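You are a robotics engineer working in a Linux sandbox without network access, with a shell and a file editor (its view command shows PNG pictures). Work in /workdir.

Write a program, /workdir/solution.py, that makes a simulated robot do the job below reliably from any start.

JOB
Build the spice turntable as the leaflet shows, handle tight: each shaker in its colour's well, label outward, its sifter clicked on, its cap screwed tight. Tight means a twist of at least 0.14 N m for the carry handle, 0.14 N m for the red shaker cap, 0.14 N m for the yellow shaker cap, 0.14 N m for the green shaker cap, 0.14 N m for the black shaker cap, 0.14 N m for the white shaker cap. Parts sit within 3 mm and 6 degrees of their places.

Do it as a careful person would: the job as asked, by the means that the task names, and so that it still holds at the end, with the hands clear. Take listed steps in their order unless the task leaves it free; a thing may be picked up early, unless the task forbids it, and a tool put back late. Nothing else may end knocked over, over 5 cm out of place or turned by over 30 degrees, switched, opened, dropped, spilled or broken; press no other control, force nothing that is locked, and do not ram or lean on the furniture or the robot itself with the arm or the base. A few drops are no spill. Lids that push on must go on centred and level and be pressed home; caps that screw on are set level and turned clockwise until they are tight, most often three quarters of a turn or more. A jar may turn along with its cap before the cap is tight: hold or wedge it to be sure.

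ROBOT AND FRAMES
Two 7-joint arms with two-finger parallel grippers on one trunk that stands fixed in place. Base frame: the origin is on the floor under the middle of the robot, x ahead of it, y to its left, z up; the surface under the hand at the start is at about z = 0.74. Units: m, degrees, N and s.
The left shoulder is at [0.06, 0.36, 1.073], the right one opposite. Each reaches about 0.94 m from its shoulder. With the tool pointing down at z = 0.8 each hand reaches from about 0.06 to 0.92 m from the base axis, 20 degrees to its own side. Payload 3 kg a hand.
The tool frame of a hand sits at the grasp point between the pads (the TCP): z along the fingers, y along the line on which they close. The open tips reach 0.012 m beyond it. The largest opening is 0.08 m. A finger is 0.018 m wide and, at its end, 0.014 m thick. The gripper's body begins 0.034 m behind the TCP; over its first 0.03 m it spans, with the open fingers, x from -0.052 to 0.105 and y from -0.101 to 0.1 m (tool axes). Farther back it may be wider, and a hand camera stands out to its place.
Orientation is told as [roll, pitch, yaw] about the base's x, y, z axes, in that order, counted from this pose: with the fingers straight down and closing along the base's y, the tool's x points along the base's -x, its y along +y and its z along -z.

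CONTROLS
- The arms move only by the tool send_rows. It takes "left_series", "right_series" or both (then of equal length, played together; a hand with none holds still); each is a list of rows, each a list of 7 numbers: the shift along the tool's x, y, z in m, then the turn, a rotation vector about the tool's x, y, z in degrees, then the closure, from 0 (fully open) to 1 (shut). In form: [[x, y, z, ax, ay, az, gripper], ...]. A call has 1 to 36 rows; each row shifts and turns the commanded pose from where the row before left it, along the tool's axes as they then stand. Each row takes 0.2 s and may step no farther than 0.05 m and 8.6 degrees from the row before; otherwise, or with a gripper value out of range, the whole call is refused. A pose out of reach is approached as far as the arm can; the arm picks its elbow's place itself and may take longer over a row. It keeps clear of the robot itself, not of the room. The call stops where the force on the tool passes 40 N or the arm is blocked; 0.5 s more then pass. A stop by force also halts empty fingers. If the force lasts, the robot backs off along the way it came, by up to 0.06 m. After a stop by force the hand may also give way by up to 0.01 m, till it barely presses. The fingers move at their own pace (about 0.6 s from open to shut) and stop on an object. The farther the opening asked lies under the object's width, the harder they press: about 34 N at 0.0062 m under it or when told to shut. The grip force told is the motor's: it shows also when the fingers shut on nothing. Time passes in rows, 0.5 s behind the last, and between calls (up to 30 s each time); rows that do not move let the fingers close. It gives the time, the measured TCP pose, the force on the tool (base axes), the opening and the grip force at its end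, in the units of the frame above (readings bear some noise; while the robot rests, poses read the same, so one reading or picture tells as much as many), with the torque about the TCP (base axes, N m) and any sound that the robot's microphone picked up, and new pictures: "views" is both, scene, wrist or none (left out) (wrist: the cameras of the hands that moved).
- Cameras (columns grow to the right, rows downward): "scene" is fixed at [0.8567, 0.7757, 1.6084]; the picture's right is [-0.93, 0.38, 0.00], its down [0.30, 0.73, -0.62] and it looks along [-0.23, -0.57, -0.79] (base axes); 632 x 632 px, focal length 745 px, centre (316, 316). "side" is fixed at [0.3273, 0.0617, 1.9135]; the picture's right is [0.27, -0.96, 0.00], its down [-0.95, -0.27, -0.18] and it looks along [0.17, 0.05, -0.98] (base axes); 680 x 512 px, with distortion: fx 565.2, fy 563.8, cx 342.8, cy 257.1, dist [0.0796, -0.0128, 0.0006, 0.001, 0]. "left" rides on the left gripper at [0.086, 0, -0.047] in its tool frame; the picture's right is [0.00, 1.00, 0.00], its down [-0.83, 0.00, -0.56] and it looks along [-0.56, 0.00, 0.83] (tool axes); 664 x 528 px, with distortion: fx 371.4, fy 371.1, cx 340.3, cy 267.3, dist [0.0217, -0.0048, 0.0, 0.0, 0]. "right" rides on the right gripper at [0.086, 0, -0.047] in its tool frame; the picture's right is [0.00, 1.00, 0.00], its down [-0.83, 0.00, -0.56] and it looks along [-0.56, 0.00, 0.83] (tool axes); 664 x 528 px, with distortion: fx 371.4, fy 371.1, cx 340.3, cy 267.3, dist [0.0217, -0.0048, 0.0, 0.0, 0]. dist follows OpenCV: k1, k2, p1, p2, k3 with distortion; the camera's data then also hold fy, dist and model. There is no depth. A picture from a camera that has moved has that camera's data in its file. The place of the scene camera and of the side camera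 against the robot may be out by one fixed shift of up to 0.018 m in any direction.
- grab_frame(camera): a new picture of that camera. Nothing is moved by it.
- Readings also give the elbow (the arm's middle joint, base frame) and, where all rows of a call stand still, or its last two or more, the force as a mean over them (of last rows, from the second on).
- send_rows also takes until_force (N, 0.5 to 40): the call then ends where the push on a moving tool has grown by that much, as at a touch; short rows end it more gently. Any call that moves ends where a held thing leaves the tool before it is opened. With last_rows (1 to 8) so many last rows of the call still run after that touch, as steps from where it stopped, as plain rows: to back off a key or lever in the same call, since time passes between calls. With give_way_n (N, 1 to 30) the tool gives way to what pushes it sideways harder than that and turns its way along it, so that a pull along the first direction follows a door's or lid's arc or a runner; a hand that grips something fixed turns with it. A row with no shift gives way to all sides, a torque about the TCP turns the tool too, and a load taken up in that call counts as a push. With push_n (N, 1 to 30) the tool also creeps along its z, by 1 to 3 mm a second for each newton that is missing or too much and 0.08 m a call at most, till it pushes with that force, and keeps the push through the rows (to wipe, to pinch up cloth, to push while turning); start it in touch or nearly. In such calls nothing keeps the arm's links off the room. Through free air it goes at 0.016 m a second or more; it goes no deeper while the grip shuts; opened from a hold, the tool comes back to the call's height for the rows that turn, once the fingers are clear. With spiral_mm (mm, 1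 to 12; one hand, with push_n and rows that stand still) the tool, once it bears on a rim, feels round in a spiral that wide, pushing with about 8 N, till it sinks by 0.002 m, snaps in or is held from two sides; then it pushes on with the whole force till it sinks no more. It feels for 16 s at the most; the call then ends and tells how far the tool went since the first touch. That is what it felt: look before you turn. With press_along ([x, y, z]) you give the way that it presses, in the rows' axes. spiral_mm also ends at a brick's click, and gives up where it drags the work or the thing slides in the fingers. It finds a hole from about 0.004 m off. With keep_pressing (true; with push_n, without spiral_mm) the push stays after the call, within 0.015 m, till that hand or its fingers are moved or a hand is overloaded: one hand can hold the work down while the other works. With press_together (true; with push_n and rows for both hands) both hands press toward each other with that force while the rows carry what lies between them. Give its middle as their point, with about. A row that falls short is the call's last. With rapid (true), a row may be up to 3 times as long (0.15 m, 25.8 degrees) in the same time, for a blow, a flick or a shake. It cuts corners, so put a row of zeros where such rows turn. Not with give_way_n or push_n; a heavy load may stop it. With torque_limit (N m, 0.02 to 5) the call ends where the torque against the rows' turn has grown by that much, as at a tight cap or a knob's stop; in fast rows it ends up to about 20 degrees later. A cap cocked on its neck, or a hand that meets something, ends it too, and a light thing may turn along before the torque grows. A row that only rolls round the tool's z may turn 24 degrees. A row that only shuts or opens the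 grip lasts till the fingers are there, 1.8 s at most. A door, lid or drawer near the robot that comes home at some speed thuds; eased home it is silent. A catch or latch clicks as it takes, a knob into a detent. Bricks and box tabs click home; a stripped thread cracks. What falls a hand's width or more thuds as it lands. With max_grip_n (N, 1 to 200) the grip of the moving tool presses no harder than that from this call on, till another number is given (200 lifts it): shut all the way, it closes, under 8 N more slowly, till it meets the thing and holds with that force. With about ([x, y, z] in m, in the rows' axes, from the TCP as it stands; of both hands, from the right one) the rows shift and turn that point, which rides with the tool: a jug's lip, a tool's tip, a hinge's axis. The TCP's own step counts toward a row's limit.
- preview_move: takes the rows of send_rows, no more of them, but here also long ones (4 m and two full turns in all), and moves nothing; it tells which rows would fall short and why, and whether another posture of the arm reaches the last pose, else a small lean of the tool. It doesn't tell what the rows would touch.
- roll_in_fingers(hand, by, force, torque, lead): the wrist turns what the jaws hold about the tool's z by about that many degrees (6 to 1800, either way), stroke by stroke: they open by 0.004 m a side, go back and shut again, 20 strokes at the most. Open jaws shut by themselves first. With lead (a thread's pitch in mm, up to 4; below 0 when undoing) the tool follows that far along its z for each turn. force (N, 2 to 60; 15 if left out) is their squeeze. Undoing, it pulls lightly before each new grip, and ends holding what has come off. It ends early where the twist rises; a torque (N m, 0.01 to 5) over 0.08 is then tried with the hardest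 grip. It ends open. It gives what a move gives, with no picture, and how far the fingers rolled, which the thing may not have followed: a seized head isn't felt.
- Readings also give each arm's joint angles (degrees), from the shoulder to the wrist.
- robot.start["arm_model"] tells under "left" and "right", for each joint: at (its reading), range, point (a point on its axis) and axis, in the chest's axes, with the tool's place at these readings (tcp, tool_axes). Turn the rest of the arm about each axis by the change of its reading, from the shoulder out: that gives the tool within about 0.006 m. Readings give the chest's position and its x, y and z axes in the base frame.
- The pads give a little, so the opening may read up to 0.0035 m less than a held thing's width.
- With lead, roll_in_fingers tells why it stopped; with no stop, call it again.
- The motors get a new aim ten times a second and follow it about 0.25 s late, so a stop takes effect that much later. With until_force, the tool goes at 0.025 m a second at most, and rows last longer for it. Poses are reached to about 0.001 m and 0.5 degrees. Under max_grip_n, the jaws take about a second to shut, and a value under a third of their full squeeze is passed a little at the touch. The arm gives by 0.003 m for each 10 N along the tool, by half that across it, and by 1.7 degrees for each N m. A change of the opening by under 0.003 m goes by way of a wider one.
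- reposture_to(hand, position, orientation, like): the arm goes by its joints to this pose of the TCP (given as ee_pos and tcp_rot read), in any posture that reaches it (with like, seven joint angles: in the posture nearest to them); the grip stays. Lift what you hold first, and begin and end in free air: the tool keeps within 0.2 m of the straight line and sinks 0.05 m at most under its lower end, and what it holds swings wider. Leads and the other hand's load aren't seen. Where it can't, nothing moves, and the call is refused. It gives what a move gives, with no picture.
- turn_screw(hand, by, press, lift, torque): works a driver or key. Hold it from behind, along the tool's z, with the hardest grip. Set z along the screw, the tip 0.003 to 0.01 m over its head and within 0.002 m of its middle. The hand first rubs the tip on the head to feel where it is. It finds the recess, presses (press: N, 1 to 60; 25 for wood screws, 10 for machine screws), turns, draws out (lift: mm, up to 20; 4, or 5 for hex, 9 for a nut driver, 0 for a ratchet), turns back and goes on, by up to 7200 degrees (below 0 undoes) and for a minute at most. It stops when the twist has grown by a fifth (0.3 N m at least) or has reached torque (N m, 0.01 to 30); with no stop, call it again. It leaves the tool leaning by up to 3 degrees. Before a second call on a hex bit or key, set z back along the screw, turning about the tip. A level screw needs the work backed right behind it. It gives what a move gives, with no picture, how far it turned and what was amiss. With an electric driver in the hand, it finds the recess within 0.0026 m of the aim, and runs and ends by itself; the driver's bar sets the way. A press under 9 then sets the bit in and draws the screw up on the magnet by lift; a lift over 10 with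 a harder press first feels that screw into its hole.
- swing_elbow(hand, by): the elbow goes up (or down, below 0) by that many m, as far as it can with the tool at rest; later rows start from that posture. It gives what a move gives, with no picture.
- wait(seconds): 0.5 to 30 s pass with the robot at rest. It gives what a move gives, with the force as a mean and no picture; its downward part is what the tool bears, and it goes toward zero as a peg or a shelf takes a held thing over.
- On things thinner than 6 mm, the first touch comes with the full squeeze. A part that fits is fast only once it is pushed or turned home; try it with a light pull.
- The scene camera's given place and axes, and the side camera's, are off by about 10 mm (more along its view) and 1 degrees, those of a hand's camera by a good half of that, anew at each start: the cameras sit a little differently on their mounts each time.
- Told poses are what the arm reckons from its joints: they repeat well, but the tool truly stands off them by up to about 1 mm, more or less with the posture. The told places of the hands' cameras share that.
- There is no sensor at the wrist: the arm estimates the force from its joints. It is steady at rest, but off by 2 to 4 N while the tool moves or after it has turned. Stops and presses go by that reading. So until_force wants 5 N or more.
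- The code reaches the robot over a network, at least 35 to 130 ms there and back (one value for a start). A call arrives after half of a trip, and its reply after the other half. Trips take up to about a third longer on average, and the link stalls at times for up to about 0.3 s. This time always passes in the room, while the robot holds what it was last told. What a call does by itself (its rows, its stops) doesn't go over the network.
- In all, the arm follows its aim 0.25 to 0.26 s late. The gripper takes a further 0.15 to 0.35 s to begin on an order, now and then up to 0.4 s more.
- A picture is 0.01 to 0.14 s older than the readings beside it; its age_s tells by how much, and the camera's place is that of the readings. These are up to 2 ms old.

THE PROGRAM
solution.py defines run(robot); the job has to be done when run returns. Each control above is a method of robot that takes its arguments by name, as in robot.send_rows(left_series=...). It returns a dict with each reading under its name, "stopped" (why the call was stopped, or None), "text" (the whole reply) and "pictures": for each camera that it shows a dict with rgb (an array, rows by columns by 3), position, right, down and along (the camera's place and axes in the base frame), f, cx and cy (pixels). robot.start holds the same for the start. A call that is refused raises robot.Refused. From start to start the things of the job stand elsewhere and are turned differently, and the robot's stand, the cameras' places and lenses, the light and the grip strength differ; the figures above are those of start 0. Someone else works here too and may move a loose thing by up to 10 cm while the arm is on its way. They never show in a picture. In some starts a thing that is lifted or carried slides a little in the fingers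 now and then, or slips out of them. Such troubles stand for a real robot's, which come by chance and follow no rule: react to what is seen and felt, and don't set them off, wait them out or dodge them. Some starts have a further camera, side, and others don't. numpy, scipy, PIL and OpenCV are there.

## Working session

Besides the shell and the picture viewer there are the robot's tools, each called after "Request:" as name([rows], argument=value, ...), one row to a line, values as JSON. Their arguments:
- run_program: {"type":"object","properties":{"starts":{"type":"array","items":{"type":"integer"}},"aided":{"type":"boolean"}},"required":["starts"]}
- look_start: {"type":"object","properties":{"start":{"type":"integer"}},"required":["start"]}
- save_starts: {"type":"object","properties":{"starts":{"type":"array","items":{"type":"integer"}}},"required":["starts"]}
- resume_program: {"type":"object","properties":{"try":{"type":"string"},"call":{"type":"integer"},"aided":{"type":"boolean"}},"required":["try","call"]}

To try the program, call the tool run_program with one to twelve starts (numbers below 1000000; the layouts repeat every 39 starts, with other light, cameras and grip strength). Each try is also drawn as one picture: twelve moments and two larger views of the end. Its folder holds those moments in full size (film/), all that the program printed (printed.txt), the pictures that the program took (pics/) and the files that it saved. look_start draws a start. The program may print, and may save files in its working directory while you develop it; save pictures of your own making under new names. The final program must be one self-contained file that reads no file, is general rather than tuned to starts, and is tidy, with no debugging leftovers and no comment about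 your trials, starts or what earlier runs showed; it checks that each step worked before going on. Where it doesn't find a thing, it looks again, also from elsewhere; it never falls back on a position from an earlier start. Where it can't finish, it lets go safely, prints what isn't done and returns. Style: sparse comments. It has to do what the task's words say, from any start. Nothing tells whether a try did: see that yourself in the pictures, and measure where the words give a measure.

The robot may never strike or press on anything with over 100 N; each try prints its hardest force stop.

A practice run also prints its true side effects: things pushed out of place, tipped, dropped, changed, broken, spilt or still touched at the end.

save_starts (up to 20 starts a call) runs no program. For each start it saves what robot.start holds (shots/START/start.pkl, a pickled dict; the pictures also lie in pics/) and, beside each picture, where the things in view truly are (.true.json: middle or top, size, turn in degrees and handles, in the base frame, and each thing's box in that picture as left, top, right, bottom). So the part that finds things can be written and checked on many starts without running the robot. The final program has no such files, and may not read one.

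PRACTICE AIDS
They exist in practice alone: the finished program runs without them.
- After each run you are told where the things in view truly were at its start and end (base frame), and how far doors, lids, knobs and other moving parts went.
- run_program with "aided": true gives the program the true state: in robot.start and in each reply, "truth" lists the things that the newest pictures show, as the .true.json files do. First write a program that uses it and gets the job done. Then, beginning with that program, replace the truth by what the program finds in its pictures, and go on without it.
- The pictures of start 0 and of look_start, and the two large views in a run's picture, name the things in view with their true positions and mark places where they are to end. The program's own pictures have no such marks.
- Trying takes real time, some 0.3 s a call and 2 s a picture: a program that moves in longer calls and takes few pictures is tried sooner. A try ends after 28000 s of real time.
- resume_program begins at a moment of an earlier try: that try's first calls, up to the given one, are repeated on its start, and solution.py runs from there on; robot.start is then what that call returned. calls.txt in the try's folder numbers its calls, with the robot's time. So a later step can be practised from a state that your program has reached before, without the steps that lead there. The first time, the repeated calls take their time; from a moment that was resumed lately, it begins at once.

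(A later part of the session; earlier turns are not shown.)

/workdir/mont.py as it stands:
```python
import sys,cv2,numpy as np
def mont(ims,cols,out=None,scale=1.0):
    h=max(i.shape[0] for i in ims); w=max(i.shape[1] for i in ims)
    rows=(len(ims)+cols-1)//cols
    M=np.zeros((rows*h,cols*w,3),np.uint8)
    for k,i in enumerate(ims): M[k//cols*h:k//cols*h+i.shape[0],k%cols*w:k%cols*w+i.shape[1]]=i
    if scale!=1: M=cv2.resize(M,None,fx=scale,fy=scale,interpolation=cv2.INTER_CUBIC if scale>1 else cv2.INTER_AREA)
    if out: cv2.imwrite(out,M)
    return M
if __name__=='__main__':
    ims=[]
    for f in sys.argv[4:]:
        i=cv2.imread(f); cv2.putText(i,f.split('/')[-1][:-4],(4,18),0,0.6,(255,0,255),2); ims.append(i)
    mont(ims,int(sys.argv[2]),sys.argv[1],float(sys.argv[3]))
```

```bash
cd /workdir && cat src/i_build.py
```

```text
# ---------------------------------------------------------------- the job

# for each kind: how high it sits on its base, and how far it slides on from first touch
SEATS = {"ring": (0.018, 0.045), "deck": (0.027, 0.036), "shaker": (0.007, 0.018),
         "sifter": (0.076, 0.006), "cap": (-0.0025, 0.0115), "handle": (0.032, 0.004)}
# how far a part sinks in one turn, how many degrees it turns before it begins to tighten, and a squeeze
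# with which the pads slip at well over the twist asked for, but before the turntable is dragged along
Thread = namedtuple("Thread", "lead free squeeze")
THREADS = {"cap": Thread(0.003, 515, 21), "handle": Thread(0.001, 1410, 29)}
TIGHT = 0.14


class Builder(Worker):
    def base_of(self, thing):
        return self.scene[{"ring": "foot", "deck": "foot", "shaker": "deck", "handle": "deck",
                           "sifter": f"{thing.colour} shaker", "cap": f"{thing.colour} sifter"}[thing.kind]]

    def seat(self, thing, yaw=0.0):
        """Where the part belongs; only a shaker's seat sets its yaw."""
        seat = self.base_of(thing).pose @ Pose(Z * SEATS[thing.kind][0])
        return seat @ WELLS[thing.colour] if thing.kind == "shaker" else seat.spun(yaw - seat.yaw)

    def swung(self, pose, angle):
        """Where a pose on the deck gets to as the deck turns by the angle."""
        deck = self.scene["deck"].pose
        return deck.spun(angle) @ deck.inverse() @ pose

    def delivery(self, thing, hold):
        seat, base = self.seat(thing), self.base_of(thing)
        seats = [seat] if thing.kind == "shaker" else any_way_round(seat)
        things = self.scene.others(thing.name, base.name, f"{thing.colour} shaker")
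        swivel = 130.0 if thing.kind in ("cap", "handle") else 20.0 * self.main.side
        return next(deliveries(self.main, thing, hold, seats, things, swivel), None)

    def way_to_seat(self, thing):
        """A grasp with which the main hand can bring the thing straight to its seat."""
        hand, skew = self.main, 16 if thing.kind in ("ring", "deck") else 0
        if thing.pose.tilt > 3 and thing.kind in ("sifter", "cap", "handle"):
            return None
        for grasp in islice(grasps(thing, [hand], self.scene.others(thing.name), skew), 12):
            if thing.kind == "shaker" and not (thing.labelled or self.find_label(thing)):
                return None
            if (self.delivery(thing, grasp.tool.inverse() @ thing.pose)
                    and self.can_follow(hand, above(hand, grasp.tool), grasp.tool)):
                return grasp
        return None

    def fetch(self, name):
        """Gets the thing into the main hand, held so that it can go to its seat."""
        for _ in range(6):
            if name not in self.scene.things:
                self.search()
            thing = self.scene[name]
            grasp = self.way_to_seat(thing)
            if grasp is None:
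                self.move_aside(thing)
                continue
            self.pick(thing, grasp)
            if not thing.inverted:
                return
            self.set_down(self.pass_over(self.main))
        raise Trouble(f"the {name} could not be taken up")

    def carry_along(self, base, pose):
        """Notes a new pose for a fitted part, and for all that sits on it."""
        for name in self.mounted:
            thing = self.scene[name]
            if self.base_of(thing) is base:
                self.carry_along(thing, pose @ base.pose.inverse() @ thing.pose)
        base.pose = pose

    def measure_base(self, base, views):
        others = [thing for thing in self.scene.others(base.name) if thing is not self.main.load]
        guesses = [base.pose.spun(angle) for angle in range(-30, 31, 3)] if base.kind == "deck" else ()
        seen = refit(base, views, (3, 3, 0.1, 0.01, 0.01, 3), others, guesses)
        log("  base", base.name, mm(seen.pose.p - base.pose.p), round(wrap(seen.pose.yaw - base.pose.yaw), 1), round(seen.match, 2), len(views))  #D
        if seen.match < 0.3:
            raise SeatMoved(f"the {base.name} is not where it was")
        self.carry_along(base, seen.pose)
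        report("  true", base)  #D

    def find_deck(self):
        """Measures the fitted deck from afar, wherever it has got to, and returns the views."""
        deck = self.scene["deck"]
        views, others = self.circle(self.main, deck.middle + Z * 0.03, 3), self.scene.others("deck")
        rims = Relief(views, deck.pose.p[:2] - 0.22, deck.pose.p[:2] + 0.22).candidates("rim", [Pose(deck.pose.p * Z)], 6)
        rim = max((refit(rim, views, LEVEL, others) for rim in (Thing("rim", deck.pose), *rims)), key=attrgetter("match"))
        self.carry_along(self.scene["foot"], self.scene["foot"].pose.shifted(at(rim.pose.p - deck.pose.p, 0)))
        self.measure_base(deck, views)
        return views

    def aim_at_seat(self, thing):
        """Measures the held part and its seat, and returns the tool's pose with the part seated."""
        hand, base, slide = self.main, self.base_of(thing), SEATS[thing.kind][1]
        tool = self.delivery(thing, hand.hold)
        if tool is None:
            raise Trouble(f"the seat of the {thing.name} is out of reach")
        views = [] if thing.kind == "deck" else self.steep_view(hand, tool, slide + 0.06)
        self.travel(hand, tool.shifted(Z * (slide + 0.025)))
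        views.append(hand.look())
        if not self.check_hold(hand, views[-1]):
            raise Trouble(f"the {thing.name} does not sit well in the fingers")
        if thing.colour:
            self.measure_base(self.scene["deck"], views)
        if thing.kind not in ("deck", "shaker"):
            self.measure_base(base, views)
        return self.seat(thing, (tool @ hand.hold).yaw) @ hand.hold.inverse()

    def insert(self, thing):
        hand, slide = self.main, SEATS[thing.kind][1]
        for shifts in ([0 * X], [0 * X, *toward(np.arange(6) * 60.0) * 0.0017]):
            tool = self.aim_at_seat(thing)
            for shift in shifts:
                goal = tool.shifted(shift)
                hand.move(goal.shifted(Z * (slide + 0.004)))
                log("  above", mm(hand.pose.p - goal.p))  #D
                high = hand.land(goal)
                log("  down", round(high * 1000, 1), mm(hand.pose.p - goal.p))  #D
                if abs(high) < 0.0045 and self.fasten(thing):
                    thing.pose = self.seat(thing, (tool @ hand.hold).yaw)
                    return
                hand.move(hand.aim.at_height(goal.p[2] + slide + 0.004))
        raise Trouble(f"the {thing.name} did not go on")

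    def fasten(self, thing):
        """Clicks a sifter on or starts the handle on its thread, and tells whether the part took hold."""
        hand = self.main
        if thing.kind == "sifter":
            for depth in (0.004, 0.006):
                if not hand.snapped:
                    hand.press(depth)
            return hand.snapped
        if thing.kind == "handle":
            thing.turned = 0.0
            self.stroke(thing, 270)
            seated, before = hand.aim, hand.pose.p[2]
            hand.send(seated.shifted(Z * 0.003), step=0.0015)
            risen = hand.pose.p[2] - before
            log("  pull", hand.force, round(risen * 1000, 1))  #D
            hand.send(seated)
            return risen < 0.0018
        return True

    def twist(self, thing):
        """The twist against the hand. As the deck spins freely, a cap's twist also shows as a sideways push."""
        hand, twists = self.main, []
        for again in range(2):
            if again:
                hand.note(self.robot.wait(seconds=0.6))
            push = np.cross(hand.force, thing.pose.p - self.scene["deck"].pose.p)[2]
            twists += [hand.torque[2], push] if thing.kind == "cap" else [hand.torque[2]]
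        return np.mean(twists)

    def stroke(self, thing, angle, squeeze=200):
        """Turns the held part down its thread, and tells whether it went all the way."""
        hand, before, thread = self.main, self.main.aim, THREADS[thing.kind]
        angle = min(angle, hand.swivel(before) + 135)
        poses = [(before @ hand.hold).spun(-step).shifted(-Z * thread.lead * step / 360) @ hand.hold.inverse()
                 for step in np.linspace(0, angle, int(abs(angle) / 8.2) + 2)[1:]]
        went = hand.send(*poses[:5], max_grip_n=squeeze)
        if went and poses[5:]:
            went = hand.send(*poses[5:], torque_limit=0.4)
        thing.turned += hand.swivel(before) - hand.swivel(hand.pose)
        thing.pose = self.seat(thing).shifted(-Z * thread.lead * min(thing.turned, thread.free) / 360)
        return went

    def follow(self, thing):
        """Checks that a fitted part is in place; a cap also shows how far the deck has turned."""
        hand, deck = self.main, self.scene["deck"]
        guesses = [self.swung(thing.pose, angle) for angle in range(-21, 7, 3) if thing.colour]

        def sight(views):
            seen = refit(thing, views, (2, 2, 1, 0.02, 0.02, 2), self.scene.others(*self.mounted), guesses)
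            report(f"  follow {mm(seen.pose.p - thing.pose.p)}", seen)  #D
            return seen.match > 0.3 and seen.pose.p[2] < thing.pose.p[2] + 0.006 and seen

        seen = sight([hand.look()]) or sight(self.circle(hand, thing.middle, 3, 0.22))
        if not seen:
            self.mounted.remove(thing.name)
            self.lose(thing)
        if thing.kind == "cap":
            angle = wrap(heading(seen.pose.p - deck.pose.p) - heading(thing.pose.p - deck.pose.p))
            self.carry_along(deck, deck.pose.spun(angle))
        if thing.kind in THREADS:
            thing.pose = seen.pose

    def regrip(self, thing, swivel, squeeze):
        hand, grip = self.main, GRIPS[thing.kind]

        def tool():
            pinch = thing.pose.out(Z * (grip.pinch + grip.depth))
            return Pose(pinch, tool_axes(hand.easy_yaw(pinch) + swivel))

        if np.linalg.norm(hand.pose.p - tool().p) > 0.015:
            self.travel(hand, tool().shifted(Z * 0.04), grip.width + 0.014)
            self.follow(thing)
            hand.reach_down(tool(), thing)
        hand.move(Pose(tool().p, hand.aim.R), tool())
        hand.shut(squeeze)
        if abs(hand.width - grip.width + 0.001) > 0.003:
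            raise Trouble(f"the fingers lost the {thing.name}")
        hand.hold = Pose(R=DOWN)

    def screw(self, thing):
        """Runs the part down its thread, then tightens it in short strokes until it resists."""
        hand, thread = self.main, THREADS[thing.kind]
        went, twists = True, [0.0] * 4
        for _ in range(thread.free // 250 + 14):
            swivel, angle, squeeze = 135, thread.free - thing.turned, 200
            tightening = hand.opening and (angle < 15 or not went)
            if tightening:
                # With the pads across the deck's way, a tight cap cannot roll out of them.
                outward = heading(thing.pose.p - self.scene["deck"].pose.p)
                swivel, angle = wrap(outward - hand.easy_yaw(thing.pose.p), -15, 180) + 16, 36
                squeeze = thread.squeeze + 3 * sum(int(twist > TIGHT / 2) for twist in twists[-3:])
            if hand.opening:
                self.regrip(thing, swivel, squeeze)
            went = self.stroke(thing, angle, squeeze)
            wound = self.twist(thing) if tightening else 0.0
            self.release(hand, thing)
            twists.append(wound - self.twist(thing) if tightening else 0.0)
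            log("  stroke to %.0f turned %.0f twist %.2f" % (hand.swivel(hand.pose), thing.turned, twists[-1]), went, truth_of(thing))  #D
            self.follow(thing)
            if twists[-1] > 2 * TIGHT or min(twists[-2:]) > 1.4 * TIGHT or np.mean(twists[-4:]) > 1.15 * TIGHT:
                hand.send(backed_off(hand.aim, 0.05), step=0.025)
                return
        raise Trouble(f"the {thing.name} did not get tight")

    def install(self, name):
        hand = self.main
        if name not in self.mounted:
            if name in ("ring", "deck"):
                self.clear_round_foot()
            self.fetch(name)
            self.insert(hand.load)
            self.mounted.append(name)
        thing = self.scene[name]
        if thing.kind in THREADS:
            return self.screw(thing)
        self.let_go(hand, thing)
        self.follow(thing)
        if thing.kind == "deck":
            self.find_deck()

    def inspect(self):
        """Looks the finished turntable over, and strikes off what is no longer in its place."""
        views = self.find_deck()
        for top in [thing for thing in self.scene.others() if thing.kind in THREADS]:
            seen = refit(top, views, LEVEL, self.scene.others(top.name))
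            report(f"inspect {mm(seen.pose.p - top.pose.p)}", seen)  #D
            if seen.certainty < 0.6:
                self.done = [name for name in self.done if name.split()[0] != top.name.split()[0]]

    def reach_over(self, colour, angle=0):
        """The reach that the main hand has to spare over a well, once the deck is turned by the angle."""
        well = self.scene["deck"].pose.spun(angle) @ WELLS[colour]
        return self.main.spare_reach(Pose(at(well.p, TABLE + 0.13), DOWN))

    def spin_deck(self, colours):
        """Turns the deck by a seated shaker, to bring the wells of these colours within reach."""
        hand, deck = self.main, self.scene["deck"]

        def cost(angle):
            return sum(max(0.029 - self.reach_over(colour, angle), 0) for colour in colours) + abs(angle) * 1e-5

        shakers = [self.scene[name] for name in self.mounted if name.endswith("shaker")]
        for angle, shaker, side in product(sorted(range(-170, 171, 10), key=cost), shakers, range(0, 360, 90)):
            hold = Pose(Z * 0.062, tool_axes(side))
            arc = np.linspace(0, angle, abs(angle) // 5 + 1)
            tools = [self.swung(shaker.pose @ hold, step) for step in arc]
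            if (all(hand.reaches(tool, 0.004) for tool in tools)
                    and all(room(hand, tool, 0.054, self.scene.others(*self.mounted)) > 0.005 for tool in tools[::2])):
                break
        else:
            raise Trouble("the deck cannot be turned")
        log("spin", angle, shaker.name, side)  #D
        views = self.steep_view(hand, tools[0], 0.1)
        self.travel(hand, tools[0].shifted(Z * 0.055), 0.054)
        views.append(hand.look())
        self.measure_base(deck, views)
        tool = self.seat(shaker) @ hold
        hand.reach_down(tool, shaker)
        hand.shut(15)
        hand.send(*(self.swung(tool, step) for step in arc[1:]))
        log("  spun", hand.force, hand.torque)  #D
        self.let_go(hand, shaker)
        self.carry_along(deck, deck.pose.spun(angle))
        self.measure_base(deck, self.steep_view(hand, hand.aim, 0.05) or [hand.look()])

    def clear_round_foot(self):
        """Moves away the parts that the finished turntable would hem in, and measures the foot."""
        foot = self.scene["foot"]
        ghost = Thing("turntable", foot.pose)

        def hemmed_in(thing):
            things, skew = self.scene.others(thing.name) + [ghost], 76 if thing.pose.tilt > 60 else 20
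            return apart(thing.middle, ghost.middle) < 0.2 and thing.kind not in ("ring", "deck") and (
                ghost.distance(thing.skin).min() < 0.008 or not next(grasps(thing, self.hands, things, skew), None))

        for _ in range(8):
            thing = next(filter(hemmed_in, self.loose()), None)
            if thing is None:
                break
            self.move_aside(thing)
        self.confirm(foot, self.circle(self.main, foot.middle, 2, 0.22))
        if "ring" in self.mounted:
            self.scene["ring"].pose = self.seat(self.scene["ring"])

    def attempt(self, step, *arguments):
        """Does a step, and after trouble clears the hands and does it again."""
        trouble = None
        for _ in range(8):
            try:
                if trouble:
                    self.free_hands()
                if isinstance(trouble, SeatMoved) and "deck" in self.mounted:
                    self.find_deck()
                return step(*arguments)
            except (Trouble, self.robot.Refused) as caught:
                log("TROUBLE", caught)  #D
                trouble = caught
        raise Trouble(trouble)

    def free_hands(self):
        """Backs the hands off, looks for what they dropped and sets down what they still hold."""
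        drops = []
        for hand in self.hands:
            hand.resync()
            carried = hand.load and hand.load.name not in self.mounted
            if carried and not hand.holds:
                del self.scene.things[hand.load.name]
                drops.append(hand.pose.p)
            if not (hand.opening or carried and hand.holds):
                hand.open(min(hand.width + 0.012, FULL_OPENING))
            if hand.pose.tilt < 100:
                hand.draw_back(hand.rest)
            elif hand.pose.p[2] < TABLE + 0.2:
                hand.send(within_reach(hand, backed_off(hand.aim, 0.05)), step=0.02)
        for place in drops:
            self.search(place)
        for hand in self.hands:
            if hand.load:
                self.set_down(hand)

    def install_next(self, kind):
        """Fits a part of this kind, choosing one that is easy to reach and keeps the deck in balance."""
        def reach(name):
            return self.reach_over(name.split()[0]) if kind in COLOURED else 1

        def imbalance(name):
            shakers = {other for other in (name, *self.mounted) if other.endswith("shaker")}
            return round(np.linalg.norm(sum((WELLS[other.split()[0]].p for other in shakers), 0 * X)), 2)

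        names = [name for name in self.left_to_do() if name.endswith(kind)]
        names = [name for name in names if name in self.mounted] or names
        if max(map(reach, names)) < 0.009:
            self.spin_deck([name.split()[0] for name in names])
        name = min(names, key=lambda name: (reach(name) < 0.009, imbalance(name), -reach(name)))
        self.install(name)
        self.done.append(name)

    def build(self):
        if not restore(self): self.attempt(self.survey)  #D
        #F self.attempt(self.survey)
        for name in self.left_to_do():
            checkpoint(self)  #D
            self.attempt(self.install_next, name.split()[-1])
        self.attempt(self.inspect)

    def left_to_do(self):
        return [name for name in PARTS if name not in self.done]

    def withdraw(self):
        self.free_hands()
        for hand in self.hands:
            self.travel(hand, hand.rest)


def run(robot):
    robot = Logged(robot)  #D
    builder = Builder(robot)
    try:
        builder.build()
        final_look(builder)  #D
    except Trouble as trouble:
        print("Stopped:", trouble)
    try:
        builder.attempt(builder.withdraw)
    except Trouble as trouble:
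        print("The hands are not clear:", trouble)
    left = builder.left_to_do()
    print("Not fitted: " + ", ".join(left) if left else "The turntable is built.")
    log("END")  #D
```

```bash
cd /workdir && awk '$1>=1215' runs/046_start24/log.txt | cut -c1-170 | grep -v "let go"; awk '$1>=540 && $1<=556' runs/046_start24/log.txt | cut -c1-170
```

```text
1215 1331   shut 0.0308 [1.4 0.4 0.3]
1223 1339   hold handle [-0.1 0.3 -0.2] [-0.4 -0.5 -0.4] [ 0.  -0.1  0. ] 0.86 0.8 true-seen None 
1223 1339   base deck [-0.1 0.3 0.0] -0.6 0.66 2
1223 1339   true deck [0.691 0.221 0.793] tilt 0 match 0.78 err [0.8 -0.2 -0.1] tilt 0 dyaw 0
1224 1340   above [0.6 -0.2 8.1]
1226 1343    press 2.5 [-1.1 -1.9  4.4] False
1227 1344   down 1.7 [0.1 -0.8 1.7]
1230 1350   pull [ 1.1 -2.  -9. ] 0.1
1234 1356   stroke to -27 turned 160 twist 0.00 False 
1235 1356   follow [0.4 -0.3 1.4] handle [0.691 0.221 0.868] tilt 0 match 0.89
1241 1365   stroke to 3 turned 196 twist 0.07 True 
1242 1365   follow [-0.1 -0.3 1.6] handle [0.691 0.22  0.868] tilt 0 match 0.84
1247 1376   stroke to 61 turned 270 twist 0.00 False 
1248 1376   follow [0.2 -0.4 1.3] handle [0.691 0.22  0.867] tilt 0 match 0.85
1254 1385   stroke to -25 turned 306 twist -0.05 True 
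1255 1385   follow [0.2 -0.1 1.5] handle [0.691 0.221 0.868] tilt 0 match 0.89
1260 1395   stroke to 51 turned 390 twist 0.00 False 
1261 1395   follow [0.2 -0.6 1.5] handle [0.691 0.22  0.867] tilt 0 match 0.81
1267 1403   stroke to -32 turned 426 twist 0.05 True 
1268 1403   follow [0.3 -0.3 1.4] handle [0.691 0.22  0.867] tilt 0 match 0.84
1273 1414   stroke to 42 turned 520 twist 0.00 False 
1274 1414   follow [0.1 -0.5 1.4] handle [0.691 0.22  0.867] tilt 0 match 0.82
1280 1423   stroke to -43 turned 556 twist 0.02 True 
1281 1423   follow [0.1 -0.4 1.4] handle [0.691 0.22  0.867] tilt 0 match 0.76
1286 1433   stroke to 43 turned 648 twist 0.00 False 
1287 1433   follow [0.3 -0.5 1.6] handle [0.691 0.22  0.867] tilt 0 match 0.83
1293 1442   stroke to -24 turned 683 twist -0.16 True 
1294 1442   follow [0.3 -0.2 1.7] handle [0.691 0.221 0.867] tilt 0 match 0.87
1299 1452   stroke to 51 turned 767 twist 0.00 False 
1300 1452   follow [-0.0 -0.7 1.4] handle [0.691 0.22  0.866] tilt 0 match 0.83
1306 1461   stroke to -54 turned 803 twist -0.06 True 
1307 1461   follow [0.3 -0.3 1.5] handle [0.691 0.22  0.866] tilt 0 match 0.81
1312 1471   stroke to 59 turned 879 twist 0.00 False 
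1313 1471   follow [-0.0 -0.1 1.4] handle [0.691 0.221 0.866] tilt 0 match 0.86
1319 1480   stroke to -58 turned 915 twist 0.08 True 
1320 1480   follow [0.2 -0.3 1.5] handle [0.691 0.22  0.866] tilt 0 match 0.84
1325 1491   stroke to 48 turned 1002 twist 0.00 False 
1326 1491   follow [0.1 -0.3 1.5] handle [0.691 0.22  0.866] tilt 0 match 0.84
1332 1500   stroke to -29 turned 1038 twist 0.07 True 
1333 1500   follow [0.2 -0.2 1.3] handle [0.691 0.221 0.865] tilt 0 match 0.87
1338 1511   stroke to 25 turned 1147 twist 0.00 False 
1339 1511   follow [0.3 -0.6 1.3] handle [0.691 0.22  0.865] tilt 0 match 0.76
1345 1519   stroke to -28 turned 1184 twist -0.00 True 
1346 1519   follow [0.3 -0.1 1.5] handle [0.691 0.221 0.865] tilt 0 match 0.86
1351 1530   stroke to 40 turned 1279 twist 0.00 False 
1352 1530   follow [0.3 -0.5 1.6] handle [0.691 0.22  0.865] tilt 0 match 0.77
1352 1530 TROUBLE the handle did not get tight
1356 1534   follow [-0.0 0.0 0.5] handle [0.691 0.22  0.865] tilt 0 match 0.73
1362 1545   stroke to 34 turned 1380 twist 0.00 False 
1363 1545   follow [0.3 -0.6 1.1] handle [0.691 0.22  0.864] tilt 0 match 0.73
1369 1554   stroke to -22 turned 1416 twist -0.01 True 
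1370 1554   follow [0.2 -0.0 1.4] handle [0.691 0.221 0.864] tilt 0 match 0.83
1376 1563   stroke to 29 turned 1451 twist 0.18 True 
1377 1563   follow [0.6 -0.6 1.1] handle [0.691 0.22  0.864] tilt 0 match 0.71
1383 1571   stroke to -10 turned 1487 twist 0.23 True 
1384 1571   follow [0.3 -0.0 1.4] handle [0.691 0.221 0.864] tilt 0 match 0.83
1390 1580   stroke to 36 turned 1522 twist 0.38 True 
1391 1580   follow [0.5 -0.3 1.3] handle [0.691 0.22  0.864] tilt 0 match 0.74
1401 1587   base deck [0.1 -0.1 -0.1] -0.3 0.58 3
1401 1587   true deck [0.691 0.221 0.793] tilt 0 match 0.78 err [0.0 0.2 -0.2] tilt 0 dyaw 0
1401 1587 inspect [0.4 -0.5 -0.3] red cap [0.708 0.281 0.864] tilt 0 match 0.69 err [0.8 -0.1 0.4] tilt 0 dyaw -0
1401 1587 inspect [-0.6 -0.2 -0.2] handle [0.691 0.221 0.864] tilt 0 match 0.53
1401 1587 inspect [0.0 -0.3 -0.4] yellow cap [0.639 0.256 0.864] tilt 0 match 0.68 err [0.1 -0.1 0.3] tilt 0 dyaw -0
1401 1587 inspect [-0.5 0.0 -0.3] green cap [0.642 0.183 0.864] tilt 0 match 0.69 err [-0.0 0.1 0.2] tilt 0 dyaw -0
1401 1587 inspect [-0.2 -0.1 0.1] black cap [0.712 0.163 0.864] tilt 0 match 0.68 err [0.3 -0.0 0.1] tilt 0 dyaw -0
1401 1587 inspect [-0.0 0.5 -0.2] white cap [0.753 0.223 0.864] tilt 0 match 0.68
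1416 1601 END
540 565    press 6.1 [-2.6  0.6 10.5] False
543 567   above [-0.2 -0.1 9.8]
545 570    press -0.4 [1.3 1.2 0. ] False
547 572    press 2.4 [-0.2  1.8  3.7] False
548 573   down 0.2 [-0.4 -0.2 0.3]
549 574    press 3.9 [-1.   0.5  8.3] True
551 577    HEARD ['heard: pop']
552 577   let go [-1.5 1.0 6.8] 0.94 ('[1.0 -0.4 0.1]', 0) 
554 578   follow [-1.7 -0.3 -0.1] red sifter [0.675 0.279 0.866] tilt 0 match 0.94 err [0.8 -0.1 0.2] tilt 0 dyaw -0
554 578 checkpoint
555 578 pick green sifter left tool [ 0.408 -0.123  0.753] swivel -6 lean [-0.  0.  0.] open 0.05
```

```bash
cd /workdir && awk '$1>=528 && $1<=541' runs/046_start24/log.txt | cut -c1-170; sed -n '534,556p' runs/046_start24/calls.txt | cut -c1-260; grep -l "heard: pop" runs/*/log.txt; grep -h HEARD runs/*/log.txt | awk '{$1="";$2="";print}' | sort | uniq -c
```

```text
529 553    press 6.1 [-2.8  0.3 10. ] False
532 555   above [-0.1 0.1 10.5]
534 558    press 0.1 [0.  0.4 2.7] False
536 560    press 2.4 [-1.1 -0.7  3.2] False
537 561   down 0.3 [0.5 -0.2 0.3]
538 562    press 4.1 [-1.5 -0.1  7.1] False
540 565    press 6.1 [-2.6  0.6 10.5] False
534 557.5 s send_rows
535 559.5 s send_rows
536 560.5 s send_rows
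537 561.3 s send_rows
538 562.4 s send_rows
539 563.2 s send_rows
540 564.8 s send_rows
541 565.5 s send_rows
542 566.5 s send_rows
543 567.4 s send_rows
544 568.8 s send_rows
545 569.8 s send_rows
546 571.4 s send_rows
547 572.3 s send_rows
548 573.1 s send_rows
549 574.2 s send_rows
550 575.0 s send_rows
551 576.6 s send_rows
552 576.6 s grab_frame
553 577.6 s send_rows
554 577.6 s grab_frame
555 577.7 s preview_move
556 577.8 s preview_move
runs/020_start11/log.txt
runs/046_start24/log.txt
      1   HEARD ['heard: pop']
     37   HEARD ['heard: thud']
```

```bash
cd /workdir && cat src/f_hand.py; cat src/z_debug.py
```

```text
# ---------------------------------------------------------------- the hands

# width between the pads, height of the pinch on the part, its depth beyond the TCP, squeeze
Grip = namedtuple("Grip", "width pinch depth force")
GRIPS = {
    "ring": Grip(0.056, 0.005, 0.0085, 25),
    "deck": Grip(0.028, 0.020, 0.003, 200),
    "shaker": Grip(0.042, 0.054, 0.002, 30),
    "sifter": Grip(0.034, 0.005, 0.0083, 20),
    "cap": Grip(0.042, 0.010, 0.005, 20),
    "handle": Grip(0.032, 0.099, 0.001, 200),
}
FULL_OPENING = 0.08
# how far the wrist goes from the shoulder with ease
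REACH = 0.704
LENS = np.array([0.086, 0.0, -0.047])
GAZE = np.array([-0.562, 0.0, 0.827])
GRIPPER = Shape(Solid((20, 101), -60, -34), Solid((32, 103), -105, -60), Solid(48, -280, -105), Solid(88, -165, -120),
                *(Solid(half, low, high, place=Pose(X * x / 1000)) for x, half, low, high in
                  ((-36, (16, 28), -115, -45), (50, (20, 12), -120, -55), (88, (18, 18), -80, -34))))
GRIPPER_SKIN = np.vstack([body.skin(0.011 if body.place.p[2] > -0.1 else 0.025) for body in GRIPPER.bodies])


def rests_on_edge(thing):
    return thing.kind == "shaker" and np.abs(thing.pose.R[2, :2]).min() > 0.39


def width_of(thing):
    """The width between the pads; a shaker that rests on an edge is taken across its diagonal."""
    return 0.0555 if rests_on_edge(thing) else GRIPS[thing.kind].width


class Hand:
    """One arm, moved through tool poses; it keeps track of the commanded pose."""

    def __init__(self, robot, name):
        self.robot, self.name = robot, name
        self.side = 1 if name == "left" else -1
        self.shoulder = np.add(robot.start["chest position"], [0.06, 0.36 * self.side, 0.0])
        self.snapped = False
        self.note(robot.start)
        self.aim, self.readings, self.opening = self.pose, 1, self.width
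        self.mount, self.cast = Pose(), np.zeros(3)
        self.load, self.hold, self.first_sight = None, None, None
        self.ready = Pose((0.5, 0.25 * self.side, TABLE + 0.33), tool_axes(-45.0 * self.side))
        self.rest = Pose(self.shoulder + (0.3, 0.2 * self.side, -0.02), tool_axes(20.0 * self.side))

    def note(self, reply):
        def read(key):
            return np.array(reply[f"{self.name}_{key}"], float)
        axes = Rotation.from_euler("xyz", read("tcp_rot"), degrees=True).as_matrix()
        self.pose = Pose(read("ee_pos"), axes @ DOWN)
        self.force, self.torque, self.joints = read("wrist_force"), read("torque"), read("joint angles")
        self.width = float(read("gripper_width"))
        self.stopped = reply.get("stopped") or ""
        self.snapped |= any("heard" in line and "snap" in line for line in reply["text"].splitlines())

    @property
    def holds(self):
        return bool(self.load) and self.width > GRIPS[self.load.kind].width / 4

    def resync(self):
        self.aim, self.readings = self.pose, 1

    def swivel(self, pose):
        """The tool's yaw, counted from the middle of the last joint's range."""
        yaw = Pose(pose.p, pose.R @ DOWN).yaw
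        return wrap(yaw - self.easy_yaw(pose.p))

    def easy_yaw(self, p):
        return heading(p - self.shoulder) - 45.0 * self.side

    def wrist(self, pose):
        flange = pose.p - 0.207 * pose.axis
        out = flange - self.shoulder
        return flange - 0.088 * unit(out - (out @ pose.axis) * pose.axis)

    def spare_reach(self, pose):
        return REACH - np.linalg.norm(self.wrist(pose) - self.shoulder)

    def reaches(self, pose, spare=0.0):
        return (self.spare_reach(pose) > spare and apart(self.wrist(pose), self.shoulder) > 0.22
                and abs(self.swivel(pose)) < 155 and pose.p[1] * self.side > -0.3)

    def between(self, a, b, step, angle):
        """Poses from a to b, turning the way round that the last joint allows."""
        yaws = [self.swivel(e) + self.easy_yaw(e.p) for e in (a, b)]
        leans = [lean_of(-e.axis) for e in (a, b)]
        sweep = np.hypot(yaws[1] - yaws[0], np.linalg.norm(leans[1] - leans[0]))
        count = int(max(np.linalg.norm(b.p - a.p) / step, sweep / angle)) + 1
        while True:
            poses = [Pose(a.p + (b.p - a.p) * t,
                          turn(leans[0] + (leans[1] - leans[0]) * t)
                          @ tool_axes(yaws[0] + (yaws[1] - yaws[0]) * t))
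                     for t in np.linspace(0, 1, count + 1)]
            least = min(np.trace(p.R.T @ q.R) for p, q in zip(poses, poses[1:]))
            if least >= 1 + 2 * np.cos(np.radians(angle)):
                return poses[1:]
            count += 1

    def rows(self, path, step, angle):
        """Rows for a path of poses and finger openings."""
        rows, here, opening = [], self.aim, self.opening
        for stop in path:
            if isinstance(stop, Pose):
                poses = self.between(here, stop, step, angle)
            else:
                poses, opening = [here], stop
            for pose in poses:
                change = here.inverse() @ pose
                spin = Rotation.from_matrix(change.R).as_rotvec(degrees=True)
                closure = np.clip(1 - opening / FULL_OPENING, 0, 1)
                rows.append([round(float(v), 6) for v in (*change.p, *spin, closure)])
                here = pose
        return rows, here, opening

    def can_follow(self, *path):
        rows = self.rows(path, 0.2, 40.0)[0]
        try:
            reply = self.robot.preview_move(**{self.name + "_series": rows})
        except self.robot.Refused:
            return False
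        return "every row is in reach" in reply["text"]

    def send(self, *path, step=0.045, angle=8.4, free=False, **options):
        """Runs the path, and tells whether it ran to its end."""
        rows, self.aim, self.opening = self.rows(path, step, angle)
        for first in range(0, len(rows), 36):
            self.note(self.robot.send_rows(**{self.name + "_series": rows[first:first + 36]}, **options))
            if self.stopped:
                break
        miss = self.aim.inverse() @ self.pose
        spin = Rotation.from_matrix(miss.R).as_rotvec(degrees=True)
        astray = np.linalg.norm(miss.p) > 0.007 or np.linalg.norm(spin) > 3.5
        if self.stopped and "asked" not in self.stopped or not self.stopped and (astray or free and np.linalg.norm(miss.p) > 0.003): log("   stop", self.name, self.stopped[:120], mm(miss.p), spin.round(1), self.force)  #D
        if self.stopped or astray or free and np.linalg.norm(miss.p) > 0.002:
            self.resync()
        elif free:
            self.readings = min(self.readings + 1, 5)
            self.aim = self.aim @ Pose(miss.p / self.readings, turn(spin / self.readings))
        if self.load and not self.holds:
            raise Trouble(f"the {self.load.name} slipped out of the fingers")
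        return not (self.stopped or astray)

    def move(self, *path):
        pace = {} if self.load else {"step": 0.07, "angle": 18, "rapid": True}
        if not self.send(*path, path[-1], free=True, **pace):
            raise Trouble(f"the {self.name} hand did not get where it should")

    def reposture(self, pose):
        """Goes to the pose by the joints, to end with the elbow up."""
        swing = heading(self.wrist(pose) - self.shoulder)
        like = np.array([-swing * self.side, 0, 0, 120, 0, 60, self.swivel(pose) * self.side - 45])
        angles = Rotation.from_matrix(pose.R @ DOWN).as_euler("xyz", degrees=True)
        self.note(self.robot.reposture_to(hand=self.name, position=pose.p.tolist(), orientation=angles.tolist(),
                                          like=like.tolist()))
        self.resync()

    def draw_back(self, pose):
        self.send(self.aim @ Pose(-Z * 0.12), step=0.03)
        self.reposture(pose)

    def feel(self, goal, force, slow=0.004):
        """Moves toward the goal, over the last stretch slowly, and tells whether something was met."""
        way = self.aim.p - goal.p
        near = goal.shifted(unit(way) * min(slow, np.linalg.norm(way)))
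        self.send(near, *self.between(near, goal, 0.0015, 8), step=0.005, until_force=force)
        return bool(self.stopped)

    def press(self, depth):
        """Presses down against the arm's give, and tells the height at which the tool was held up, if it was."""
        self.send(self.aim.shifted(-Z * depth), step=0.0015)
        height, given = self.pose.p[2], self.pose.p[2] - self.aim.p[2]
        log("   press", round(given * 1000, 1), self.force, self.snapped)  #D
        if given < 0.001:
            return None
        self.send(self.aim.at_height(height - 0.0003))
        return height

    def reach_down(self, goal, thing):
        """Lowers the open fingers round the thing."""
        while self.feel(goal, 9) and self.pose.p[2] > goal.p[2] + 0.0025:
            if self.press(0.002) is not None:
                raise Trouble(f"the fingers met something beside the {thing.name}")

    def land(self, goal):
        """Lowers the load toward the goal, and tells how far above it the load came to rest."""
        while self.aim.p[2] > goal.p[2] - 0.004:
            self.feel(goal.shifted(-Z * 0.004), 6, 0.007)
            height = self.press(0.0025)
            if height is not None:
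                return height - goal.p[2]
        return self.pose.p[2] - goal.p[2]

    def shut(self, force):
        self.send(0.0, max_grip_n=force)
        self.readings = 1

    def take(self, thing, pose):
        grip = GRIPS[thing.kind]
        self.shut(grip.force)
        log("  shut", self.width, self.force)  #D
        if abs(self.width - width_of(thing) + 0.001) > 0.004:
            raise Trouble(f"the fingers did not get hold of the {thing.name}")
        hold = self.pose.inverse() @ pose
        self.load, self.hold, self.snapped = thing, hold.shifted(-Y * hold.out(Z * grip.pinch)[1]), False

    def open(self, opening):
        self.load = None
        self.send(self.width + 0.002, self.width + 0.006, opening)
        self.readings = 1

    def look(self):
        reply = self.robot.grab_frame(camera=self.name)
        keep(reply, self)  #D
        return View(reply["pictures"][self.name], self)

    def viewpoint(self, target, yaw, pitch, distance):
        R = tool_axes(yaw, pitch)
        return Pose(target - R @ (LENS + GAZE * distance), R)




import pickle, time, os
DBG = []
_D = dict(truth={}, calls=0, t=0.0, t0=time.time(), cpu=0)
np.set_printoptions(suppress=True, linewidth=200)
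_N = {'turntable foot':'foot','bearing ring':'ring','turntable deck':'deck','chili shaker':'red shaker','mustard shaker':'yellow shaker','dill shaker':'green shaker','pepper shaker':'black shaker','garlic shaker':'white shaker','carry handle':'handle'}
class Logged:
    def __init__(s, r): s.r = r; s.start = r.start; s.Refused = r.Refused
    def __getattr__(s, n):
        def f(**k):
            _D['calls'] += 1; r = getattr(s.r, n)(**k); _D['t'] = r.get('time_s', _D['t'])
            if n == 'preview_move' and 'every row is in reach' not in r['text']: log('   preview', r['text'][:150].replace('\n', ' '))
            h = [l for l in r['text'].split('\n') if 'heard' in l and 'snap' not in l]
            if h: log('   HEARD', h)
            _D['truth'].update({_N.get(t['name'], t['name'].replace('shaker cap', 'cap')): t for t in r.get('truth', [])})
            return r
        return f
def mm(v): return '[' + ' '.join('%.1f' % (x * 1000) for x in v) + ']'
def log(*a):
    with open('log.txt', 'a') as f: print('%d %.0f' % (_D['calls'], _D['t']), *a, file=f)
    if a[0] == 'END': print('sim', _D['t'], 'real', round(time.time() - _D['t0']), 'cpu', round(time.process_time()), 'calls', _D['calls'])
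def keep(reply, hand):
    with open('views.pkl', 'ab') as f: pickle.dump(dict(call=_D['calls'], hand=hand.name, tool=(hand.pose.p, hand.pose.R), width=hand.width, load=hand.load and (hand.load.name, hand.hold.p, hand.hold.R), truth=dict(_D['truth']), pic={k: v for k, v in reply['pictures'][hand.name].items() if k != 'rgb'}), f)
def report(tag, k):
    t = _D['truth'].get(k.name)
    log(tag, k.name, k.middle.round(3), 'tilt %.0f match %.2f' % (k.pose.tilt, k.match), *(('err', mm(k.middle - t['centre']), 'tilt', t['tilt'], 'dyaw %.0f' % (wrap(k.pose.yaw - t['yaw'] + 90) * (k.shape.period > 0))) if t else ()))
def truth_in(k, tool, hold):
    t = _D['truth'].get(k.name)
    return t and (mm(tool.into(np.array(t['centre'])) - hold.out(Z * k.shape.height / 2)), t['tilt'])
def truth_of(k):
    T = _D['truth']; t = T.get(k.name); s = T.get(f'{k.colour} shaker')
    return t and (t['centre'], t['yaw'], t['tilt'], s and s['yaw'], T['deck']['yaw']) or ''
def heard(hand): return [l for l in hand.text.split('\n') if 'heard' in l]
def checkpoint(b):
    st = dict(things={n: (k.kind, k.colour, k.pose.p, k.pose.R, k.labelled) for n, k in b.scene.things.items()}, mounted=list(b.mounted), done=list(b.done), hands=[(h.mount.p, h.mount.R, h.cast) for h in b.hands], main=b.hands.index(b.main), calls=_D['calls'])
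    pickle.dump(st, open('state_%d.pkl' % _D['calls'], 'wb')); log('checkpoint')
def final_look(b):
    b.travel(b.main, b.main.aim.shifted(Z * .01), FULL_OPENING); vs = b.circle(b.main, b.scene['deck'].middle + Z * .03, 3, .27)
    cv2.imwrite('final.jpg', np.hstack([(v.tone[20:420, 120:560, ::-1] / 128 - 25).clip(0, 255).astype(np.uint8) for v in vs]))
def restore(b):
    if not RESUME: return False
    st = pickle.load(open(RESUME, 'rb')); _D['calls'] = st['calls']; b.mounted = st['mounted']; b.done = st.get('done') or ['foot'] + b.mounted; b.main = b.hands[st['main']]
    for n, (kind, c, p, R, l) in st['things'].items(): b.scene.things[n] = Thing(kind, Pose(p, R), c); b.scene[n].labelled = l
    for h, (p, R, c) in zip(b.hands, st['hands']): h.mount = Pose(p, R); h.cast = c
    return True
```

```bash
cd /workdir && awk '$1>=455 && $1<=555' runs/046_start24/log.txt | cut -c1-150; grep -B12 -A6 "heard: pop" runs/020_start11/log.txt | cut -c1-150; ls runs/046_start24/ | grep -v state; cat dev.py
```

```text
456 485   shut 0.0332 [-0.8 -1.1  1.8]
464 491   hold yellow sifter [0.1 0.3 0.2] [-0.4 0.0 -0.6] [-0.   0.1 -0. ] 0.92 0.85 true-seen ('[-0.9 -0.2 0.7]', 0) 
464 491   base deck [0.4 -0.2 0.0] 0.2 0.65 2
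464 491   true deck [0.691 0.22  0.793] tilt 0 match 0.78 err [0.1 -0.0 -0.3] tilt 0 dyaw -0
464 491   base yellow shaker [0.5 0.3 0.1] -0.3 0.55 2
464 491   true yellow shaker [0.63  0.224 0.827] tilt 0 match 0.54 err [0.7 -0.4 -0.2] tilt 0 dyaw -0
465 492   above [-0.0 -0.3 9.6]
467 495    press 2.5 [-0.5  1.9  1. ] True
468 496   down 0.7 [-0.3 0.3 0.7]
470 497   let go [-0.2 0.3 8.6] 0.91 ('[0.2 -0.9 -0.7]', 0) 
472 498   follow [-0.1 -0.1 0.1] yellow sifter [0.63  0.223 0.866] tilt 0 match 0.92 err [0.6 0.5 -0.6] tilt 0 dyaw -0
472 498 checkpoint
473 498 pick red sifter left tool [ 0.595 -0.034  0.765] swivel 6 lean [ 0. -0.  0.] open 0.05
476 501   confirm red sifter [0.1 0.2 -0.0] 0.91 1
479 503   confirm red sifter [0.2 -0.5 -0.0] 0.9 1
479 503   confirm red sifter [-0.1 0.3 0.0] 0.86 2
479 503   seen False red sifter [ 0.595 -0.034  0.756] tilt 0 match 0.86 err [0.3 0.6 -0.1] tilt 0 dyaw -0
482 507   shut 0.0332 [0.1 0.7 3. ]
490 513   hold red sifter [-0.4 0.2 -0.5] [-0.2 0.3 -0.3] [0.  0.3 0. ] 0.85 0.88 true-seen ('[0.6 0.1 -0.3]', 0) 
490 513   base deck [0.1 -0.1 -0.0] 0.0 0.66 2
490 513   true deck [0.691 0.22  0.793] tilt 0 match 0.78 err [0.2 -0.2 -0.3] tilt 0 dyaw -0
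490 513   base red shaker [0.6 -0.2 0.1] -1.0 0.56 2
490 513   true red shaker [0.676 0.28  0.827] tilt 0 match 0.58 err [0.8 0.5 -0.2] tilt 0 dyaw -1
491 514   above [-0.2 -0.2 10.3]
493 517    press 2.2 [0.5 1.8 5. ] False
494 518   down 0.1 [0.8 -0.1 0.2]
495 519    press 4.2 [-0.1  3.2  6.9] False
497 522    press 6.0 [-1.9  3.2 12.3] False
505 526   hold red sifter [0.2 -0.3 0.3] [-0.1 0.3 -0.2] [0.  0.2 0. ] 0.85 0.85 true-seen ('[0.7 -0.7 -0.3]', 0) 
505 526   base deck [-0.2 -0.2 0.0] -0.5 0.67 2
505 526   true deck [0.691 0.22  0.793] tilt 0 match 0.78 err [0.0 -0.4 -0.3] tilt 0 dyaw 0
505 526   base red shaker [0.3 -0.2 0.0] 0.2 0.56 2
505 526   true red shaker [0.676 0.279 0.827] tilt 0 match 0.58 err [0.4 0.2 -0.2] tilt 0 dyaw -1
506 527   above [-0.4 0.4 9.9]
508 530    press 2.4 [-3.   2.   8.7] False
509 531   down -0.0 [-0.2 0.3 0.1]
510 532    press 4.2 [-3.6  3.1 10.2] False
512 534    press 6.1 [-3.1  4.  12.9] False
515 537   above [0.2 -0.9 10.4]
517 539    press 1.4 [0.5 2.4 4.9] False
518 540   down 3.7 [-0.5 -0.5 3.1]
519 541    press 0.9 [1.2 3.1 4. ] False
520 543    press 6.6 [-1.5  5.1 11.1] False
523 546   above [-0.1 -0.7 10.5]
525 548    press 2.3 [-1.1 -1.4  5.6] False
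526 549   down 0.2 [0.3 -0.5 0.3]
527 550    press 4.2 [-2.  -0.5  7.1] False
529 553    press 6.1 [-2.8  0.3 10. ] False
532 555   above [-0.1 0.1 10.5]
534 558    press 0.1 [0.  0.4 2.7] False
536 560    press 2.4 [-1.1 -0.7  3.2] False
537 561   down 0.3 [0.5 -0.2 0.3]
538 562    press 4.1 [-1.5 -0.1  7.1] False
540 565    press 6.1 [-2.6  0.6 10.5] False
543 567   above [-0.2 -0.1 9.8]
545 570    press -0.4 [1.3 1.2 0. ] False
547 572    press 2.4 [-0.2  1.8  3.7] False
548 573   down 0.2 [-0.4 -0.2 0.3]
549 574    press 3.9 [-1.   0.5  8.3] True
551 577    HEARD ['heard: pop']
552 577   let go [-1.5 1.0 6.8] 0.94 ('[1.0 -0.4 0.1]', 0) 
554 578   follow [-1.7 -0.3 -0.1] red sifter [0.675 0.279 0.866] tilt 0 match 0.94 err [0.8 -0.1 0.2] tilt 0 dyaw -0
554 578 checkpoint
555 578 pick green sifter left tool [ 0.408 -0.123  0.753] swivel -6 lean [-0.  0.  0.] open 0.05
0 0 open sw 128.0 z 883.8 [-0.06  0.1   0.01] [ 1.5 -0.5  2.5]  [104.0, -111.0, -127.0] 0 [0.635, 0.202, 0.875] [0.69, 0.17] 0.0543 0.1 []
0 0 dn sw 135.1 z 871.6 [-0.3  -0.07  0.13] [-0.4 -0.1  0.6]  [104.0, -111.0, -127.0] 0 [0.635, 0.202, 0.875] [0.69, 0.17] 0.0543 0.2 []
0 0 shut sw 135.1 z 871.6 [-0.11  0.09  0.1 ] [ 0.9 -0.4  0.2]  [104.0, -111.0, -127.0] 0 [0.635, 0.202, 0.875] [0.69, 0.17] 0.041 35.3 []
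0 0 turn sw -134.7 z 874.6 [ 0.64 -0.66  0.11] [-8.1  3.7 12.1]  [87.0, -129.0, -37.0] 11 [0.627, 0.2, 0.878] [0.69, 0.17] 0.041 34.8 []
0 0 open sw -134.7 z 874.9 [ 0.42 -0.34 -0.01] [-1.8 -1.2 -5.6]  [87.0, -129.0, -141.0] 11 [0.565, 0.187, 0.762] [0.69, 0.17] 0.0543 0.0 []
0 0 back sw 135.4 z 868.9 [-0.16  0.16  0.04] [1.2 0.2 1.9]  [91.0, -124.0, -141.0] 0 [0.565, 0.187, 0.762] [0.69, 0.17] 0.0543 0.0 []
0 0 shut sw 135.3 z 869.3 [0.02 0.03 0.01] [ 2.3 -0.8  0.4]  [91.0, -125.0, -141.0] 2 [0.565, 0.187, 0.762] [0.69, 0.17] 0.0331 35.1 []
0 0 turn sw 67.5 z 873.0 [0.29 0.15 0.01] [-0.7 -1.2  0.1] stopped in row 10 (left hand): [79.0, -137.0, -141.0] 13 [0.565, 0.187, 0.762] [0.69, 0.17]
0 0 turn sw -80.6 z 867.4 [ 0.11 -0.37  0.02] [-2.2  0.4 -3. ]  [79.0, -137.0, -141.0] 62 [0.565, 0.187, 0.762] [0.69, 0.17] 0.0 17.7 []
0 0 turn sw -84.6 z 867.5 [ 0.29 -0.57 -0.16] [-3.4 -1.4 -4.5]  [79.0, -137.0, -141.0] 62 [0.565, 0.187, 0.762] [0.69, 0.17] 0.0 17.3 []
0 0 turn sw -88.3 z 867.6 [ 0.49 -0.6  -0.06] [-4.1 -0.8 -3.2]  [79.0, -137.0, -141.0] 62 [0.565, 0.187, 0.762] [0.69, 0.17] 0.0 17.3 []
0 0 turn sw -92.4 z 867.6 [ 0.4  -0.4   0.03] [-2.2 -1.9 -4. ]  [79.0, -137.0, -141.0] 62 [0.565, 0.187, 0.762] [0.69, 0.17] 0.0 17.6 []
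0 0 turn sw -96.3 z 867.8 [ 0.47 -0.3  -0.11] [-1.5 -1.8 -4.5]  [79.0, -137.0, -141.0] 62 [0.565, 0.187, 0.762] [0.69, 0.17] 0.0 17.3 []
0 0 turn sw -100.3 z 868.1 [ 0.11 -0.42 -0.1 ] [-1.6 -0.6 -5. ]  [79.0, -137.0, -141.0] 62 [0.565, 0.187, 0.762] [0.69, 0.17] 0.0 16.8 []
calls.txt
film
film.png
final.jpg
log.txt
pics
printed.txt
solution.py
views.pkl
import glob,pickle,time,sys,json,os
exec(''.join(open(f).read() for f in sorted(glob.glob('/workdir/src/[a-y]_*.py'))))
from mont import mont
np.set_printoptions(suppress=True,precision=4,linewidth=200)
class FH:
    def __init__(s,n): s.name=n; s.mount=Pose(); s.width=.08; s.cast=np.zeros(3); s.load=None
CAM=Pose(LENS,np.array([[0,1,0],[-.827,0,-.562],[-.562,0,.827]]).T)
def mkview(p,h,width=None):
    A=Rotation.from_matrix(np.array([p['right'],p['down'],p['along']]).T).as_matrix()
    h.pose=Pose(p['position'],A)@CAM.inverse(); h.width=width or p.get('width',.08); return View(p,h)
NAMES={'turntable foot':'foot','bearing ring':'ring','turntable deck':'deck','chili shaker':'red shaker','mustard shaker':'yellow shaker','dill shaker':'green shaker','pepper shaker':'black shaker','garlic shaker':'white shaker','carry handle':'handle'}
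def nm(n): return NAMES.get(n,n.replace('shaker cap','cap'))
STARTS=(0,2,3,5,8,11,12,18)
def load(s,recal=False):
    S,T=pickle.load(open(f'runs/013_start{s}/survey.pkl','rb')); H={n:FH(n) for n in('left','right')}
    V=[mkview(p,H[p['hand']]) for p in S if p['hand'] in H]; f=f'v/cal{s}.pkl'
    if recal or not os.path.exists(f):
        t=time.time(); n=calibrate(list(H.values()),V,Thing('foot',Pose(at(T['turntable foot']['centre'],.752)))); pickle.dump([(h.mount.p,h.mount.R) for h in H.values()],open(f,'wb'))
        print(s,n,round(time.time()-t,1),[(np.round(h.mount.p*1000,1),np.round(Rotation.from_matrix(h.mount.R).as_rotvec(degrees=True),2)) for h in H.values()])
    for h,m in zip(H.values(),pickle.load(open(f,'rb'))): h.mount=Pose(*m)
    for h in H.values(): h.cast=paint(at(T['turntable foot']['centre'],.77)+toward(np.arange(0,360,10.))*.045,[v for v in V if v.hand is h])*(1,1,0)
    return V,{nm(n):t for n,t in T.items()},H
def crop(v,t,size=330,others=(),dots=True,zoom=1.3):
    P,A=t.shape.outline(t.pose.into(v.camera.p)); P=t.pose.out(P); sh=v.shows(P,others); u=v.proj(P) if 0 else v.project(P[sh] if sh.any() else P)
    c=(u.min(0)+u.max(0))/2; s=size/(np.ptp(u,axis=0).max()*zoom+1)
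    im=cv2.warpAffine(v.rgb[...,::-1],np.array([[s,0,size/2-s*c[0]],[0,s,size/2-s*c[1]]]),(size,size),flags=cv2.INTER_CUBIC)
    if dots:
        for p in (u-c)*s+size/2: cv2.circle(im,(round(p[0]),round(p[1])),1,(255,255,0),-1)
    return im

DBG=[]
def scene(s):
    S=Scene()
    for n,m in pickle.load(open(f'v/scene{s}.pkl','rb')).items(): w=n.split(); S.things[n]=Thing(w[-1],Pose(*m),w[0] if len(w)>1 else None)
    return S
def log(*a): pass
def mm(v): return '[' + ' '.join('%.1f' % (x * 1000) for x in v) + ']'
class Run:
    def __init__(s,name):
        s.d=glob.glob(f'/workdir/runs/{name}')[0]; s.v={}
        with open(s.d+'/views.pkl','rb') as f:
            try:
                while 1: r=pickle.load(f); s.v[r['call']]=r
            except EOFError: pass
        fs=sorted((f for f in glob.glob(s.d+'/pics/*.png') if f.endswith(('left.png','right.png'))),key=lambda f:int(os.path.basename(f).split('_')[0])); s.files=dict(zip(sorted(s.v),fs[-len(s.v):]))
        s.states=sorted(int(f.split('_')[-1][:-4]) for f in glob.glob(s.d+'/state_*')); s.H={n:FH(n) for n in('left','right')}
        if s.states:
            for h,(p,R,c) in zip(s.H.values(),s.state(s.states[0])['hands']): h.mount=Pose(p,R); h.cast=c
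    def state(s,c): return pickle.load(open(s.d+'/state_%d.pkl'%max([k for k in s.states if k<=c] or s.states[:1]),'rb'))
    def scene(s,c):
        S=Scene()
        for n,(kind,col,p,R,l) in s.state(c)['things'].items(): S.things[n]=Thing(kind,Pose(p,R),col)
        return S
    def view(s,c,load=False):
        r=s.v[c]; h=s.H[r['hand']]; h.pose=Pose(*r['tool']); h.width=r['width']; p=dict(r['pic']); p['rgb']=cv2.imread(s.files[c])[...,::-1].copy()
        v=View(p,h); v.rec=r
        if r['load']: v.held=Thing(r['load'][0].split()[-1],v.tool@Pose(*r['load'][1:])); v.load=v.held if load else None
        return v
class FR: start={'chest position':[0,0,1.073],'text':''}
for n in ('left','right'): FR.start.update({n+'_tcp_rot':[0,0,0],n+'_ee_pos':[.5,.3 if n=='left' else -.3,1],n+'_wrist_force':[0,0,0],n+'_torque':[0,0,0],n+'_gripper_width':.08,n+'_joint angles':[0]*7})
HANDS=[Hand(FR,n) for n in ('left','right')]
View.rgb=property(lambda v:(v.tone/128-25).clip(0,255).astype(np.uint8))
```

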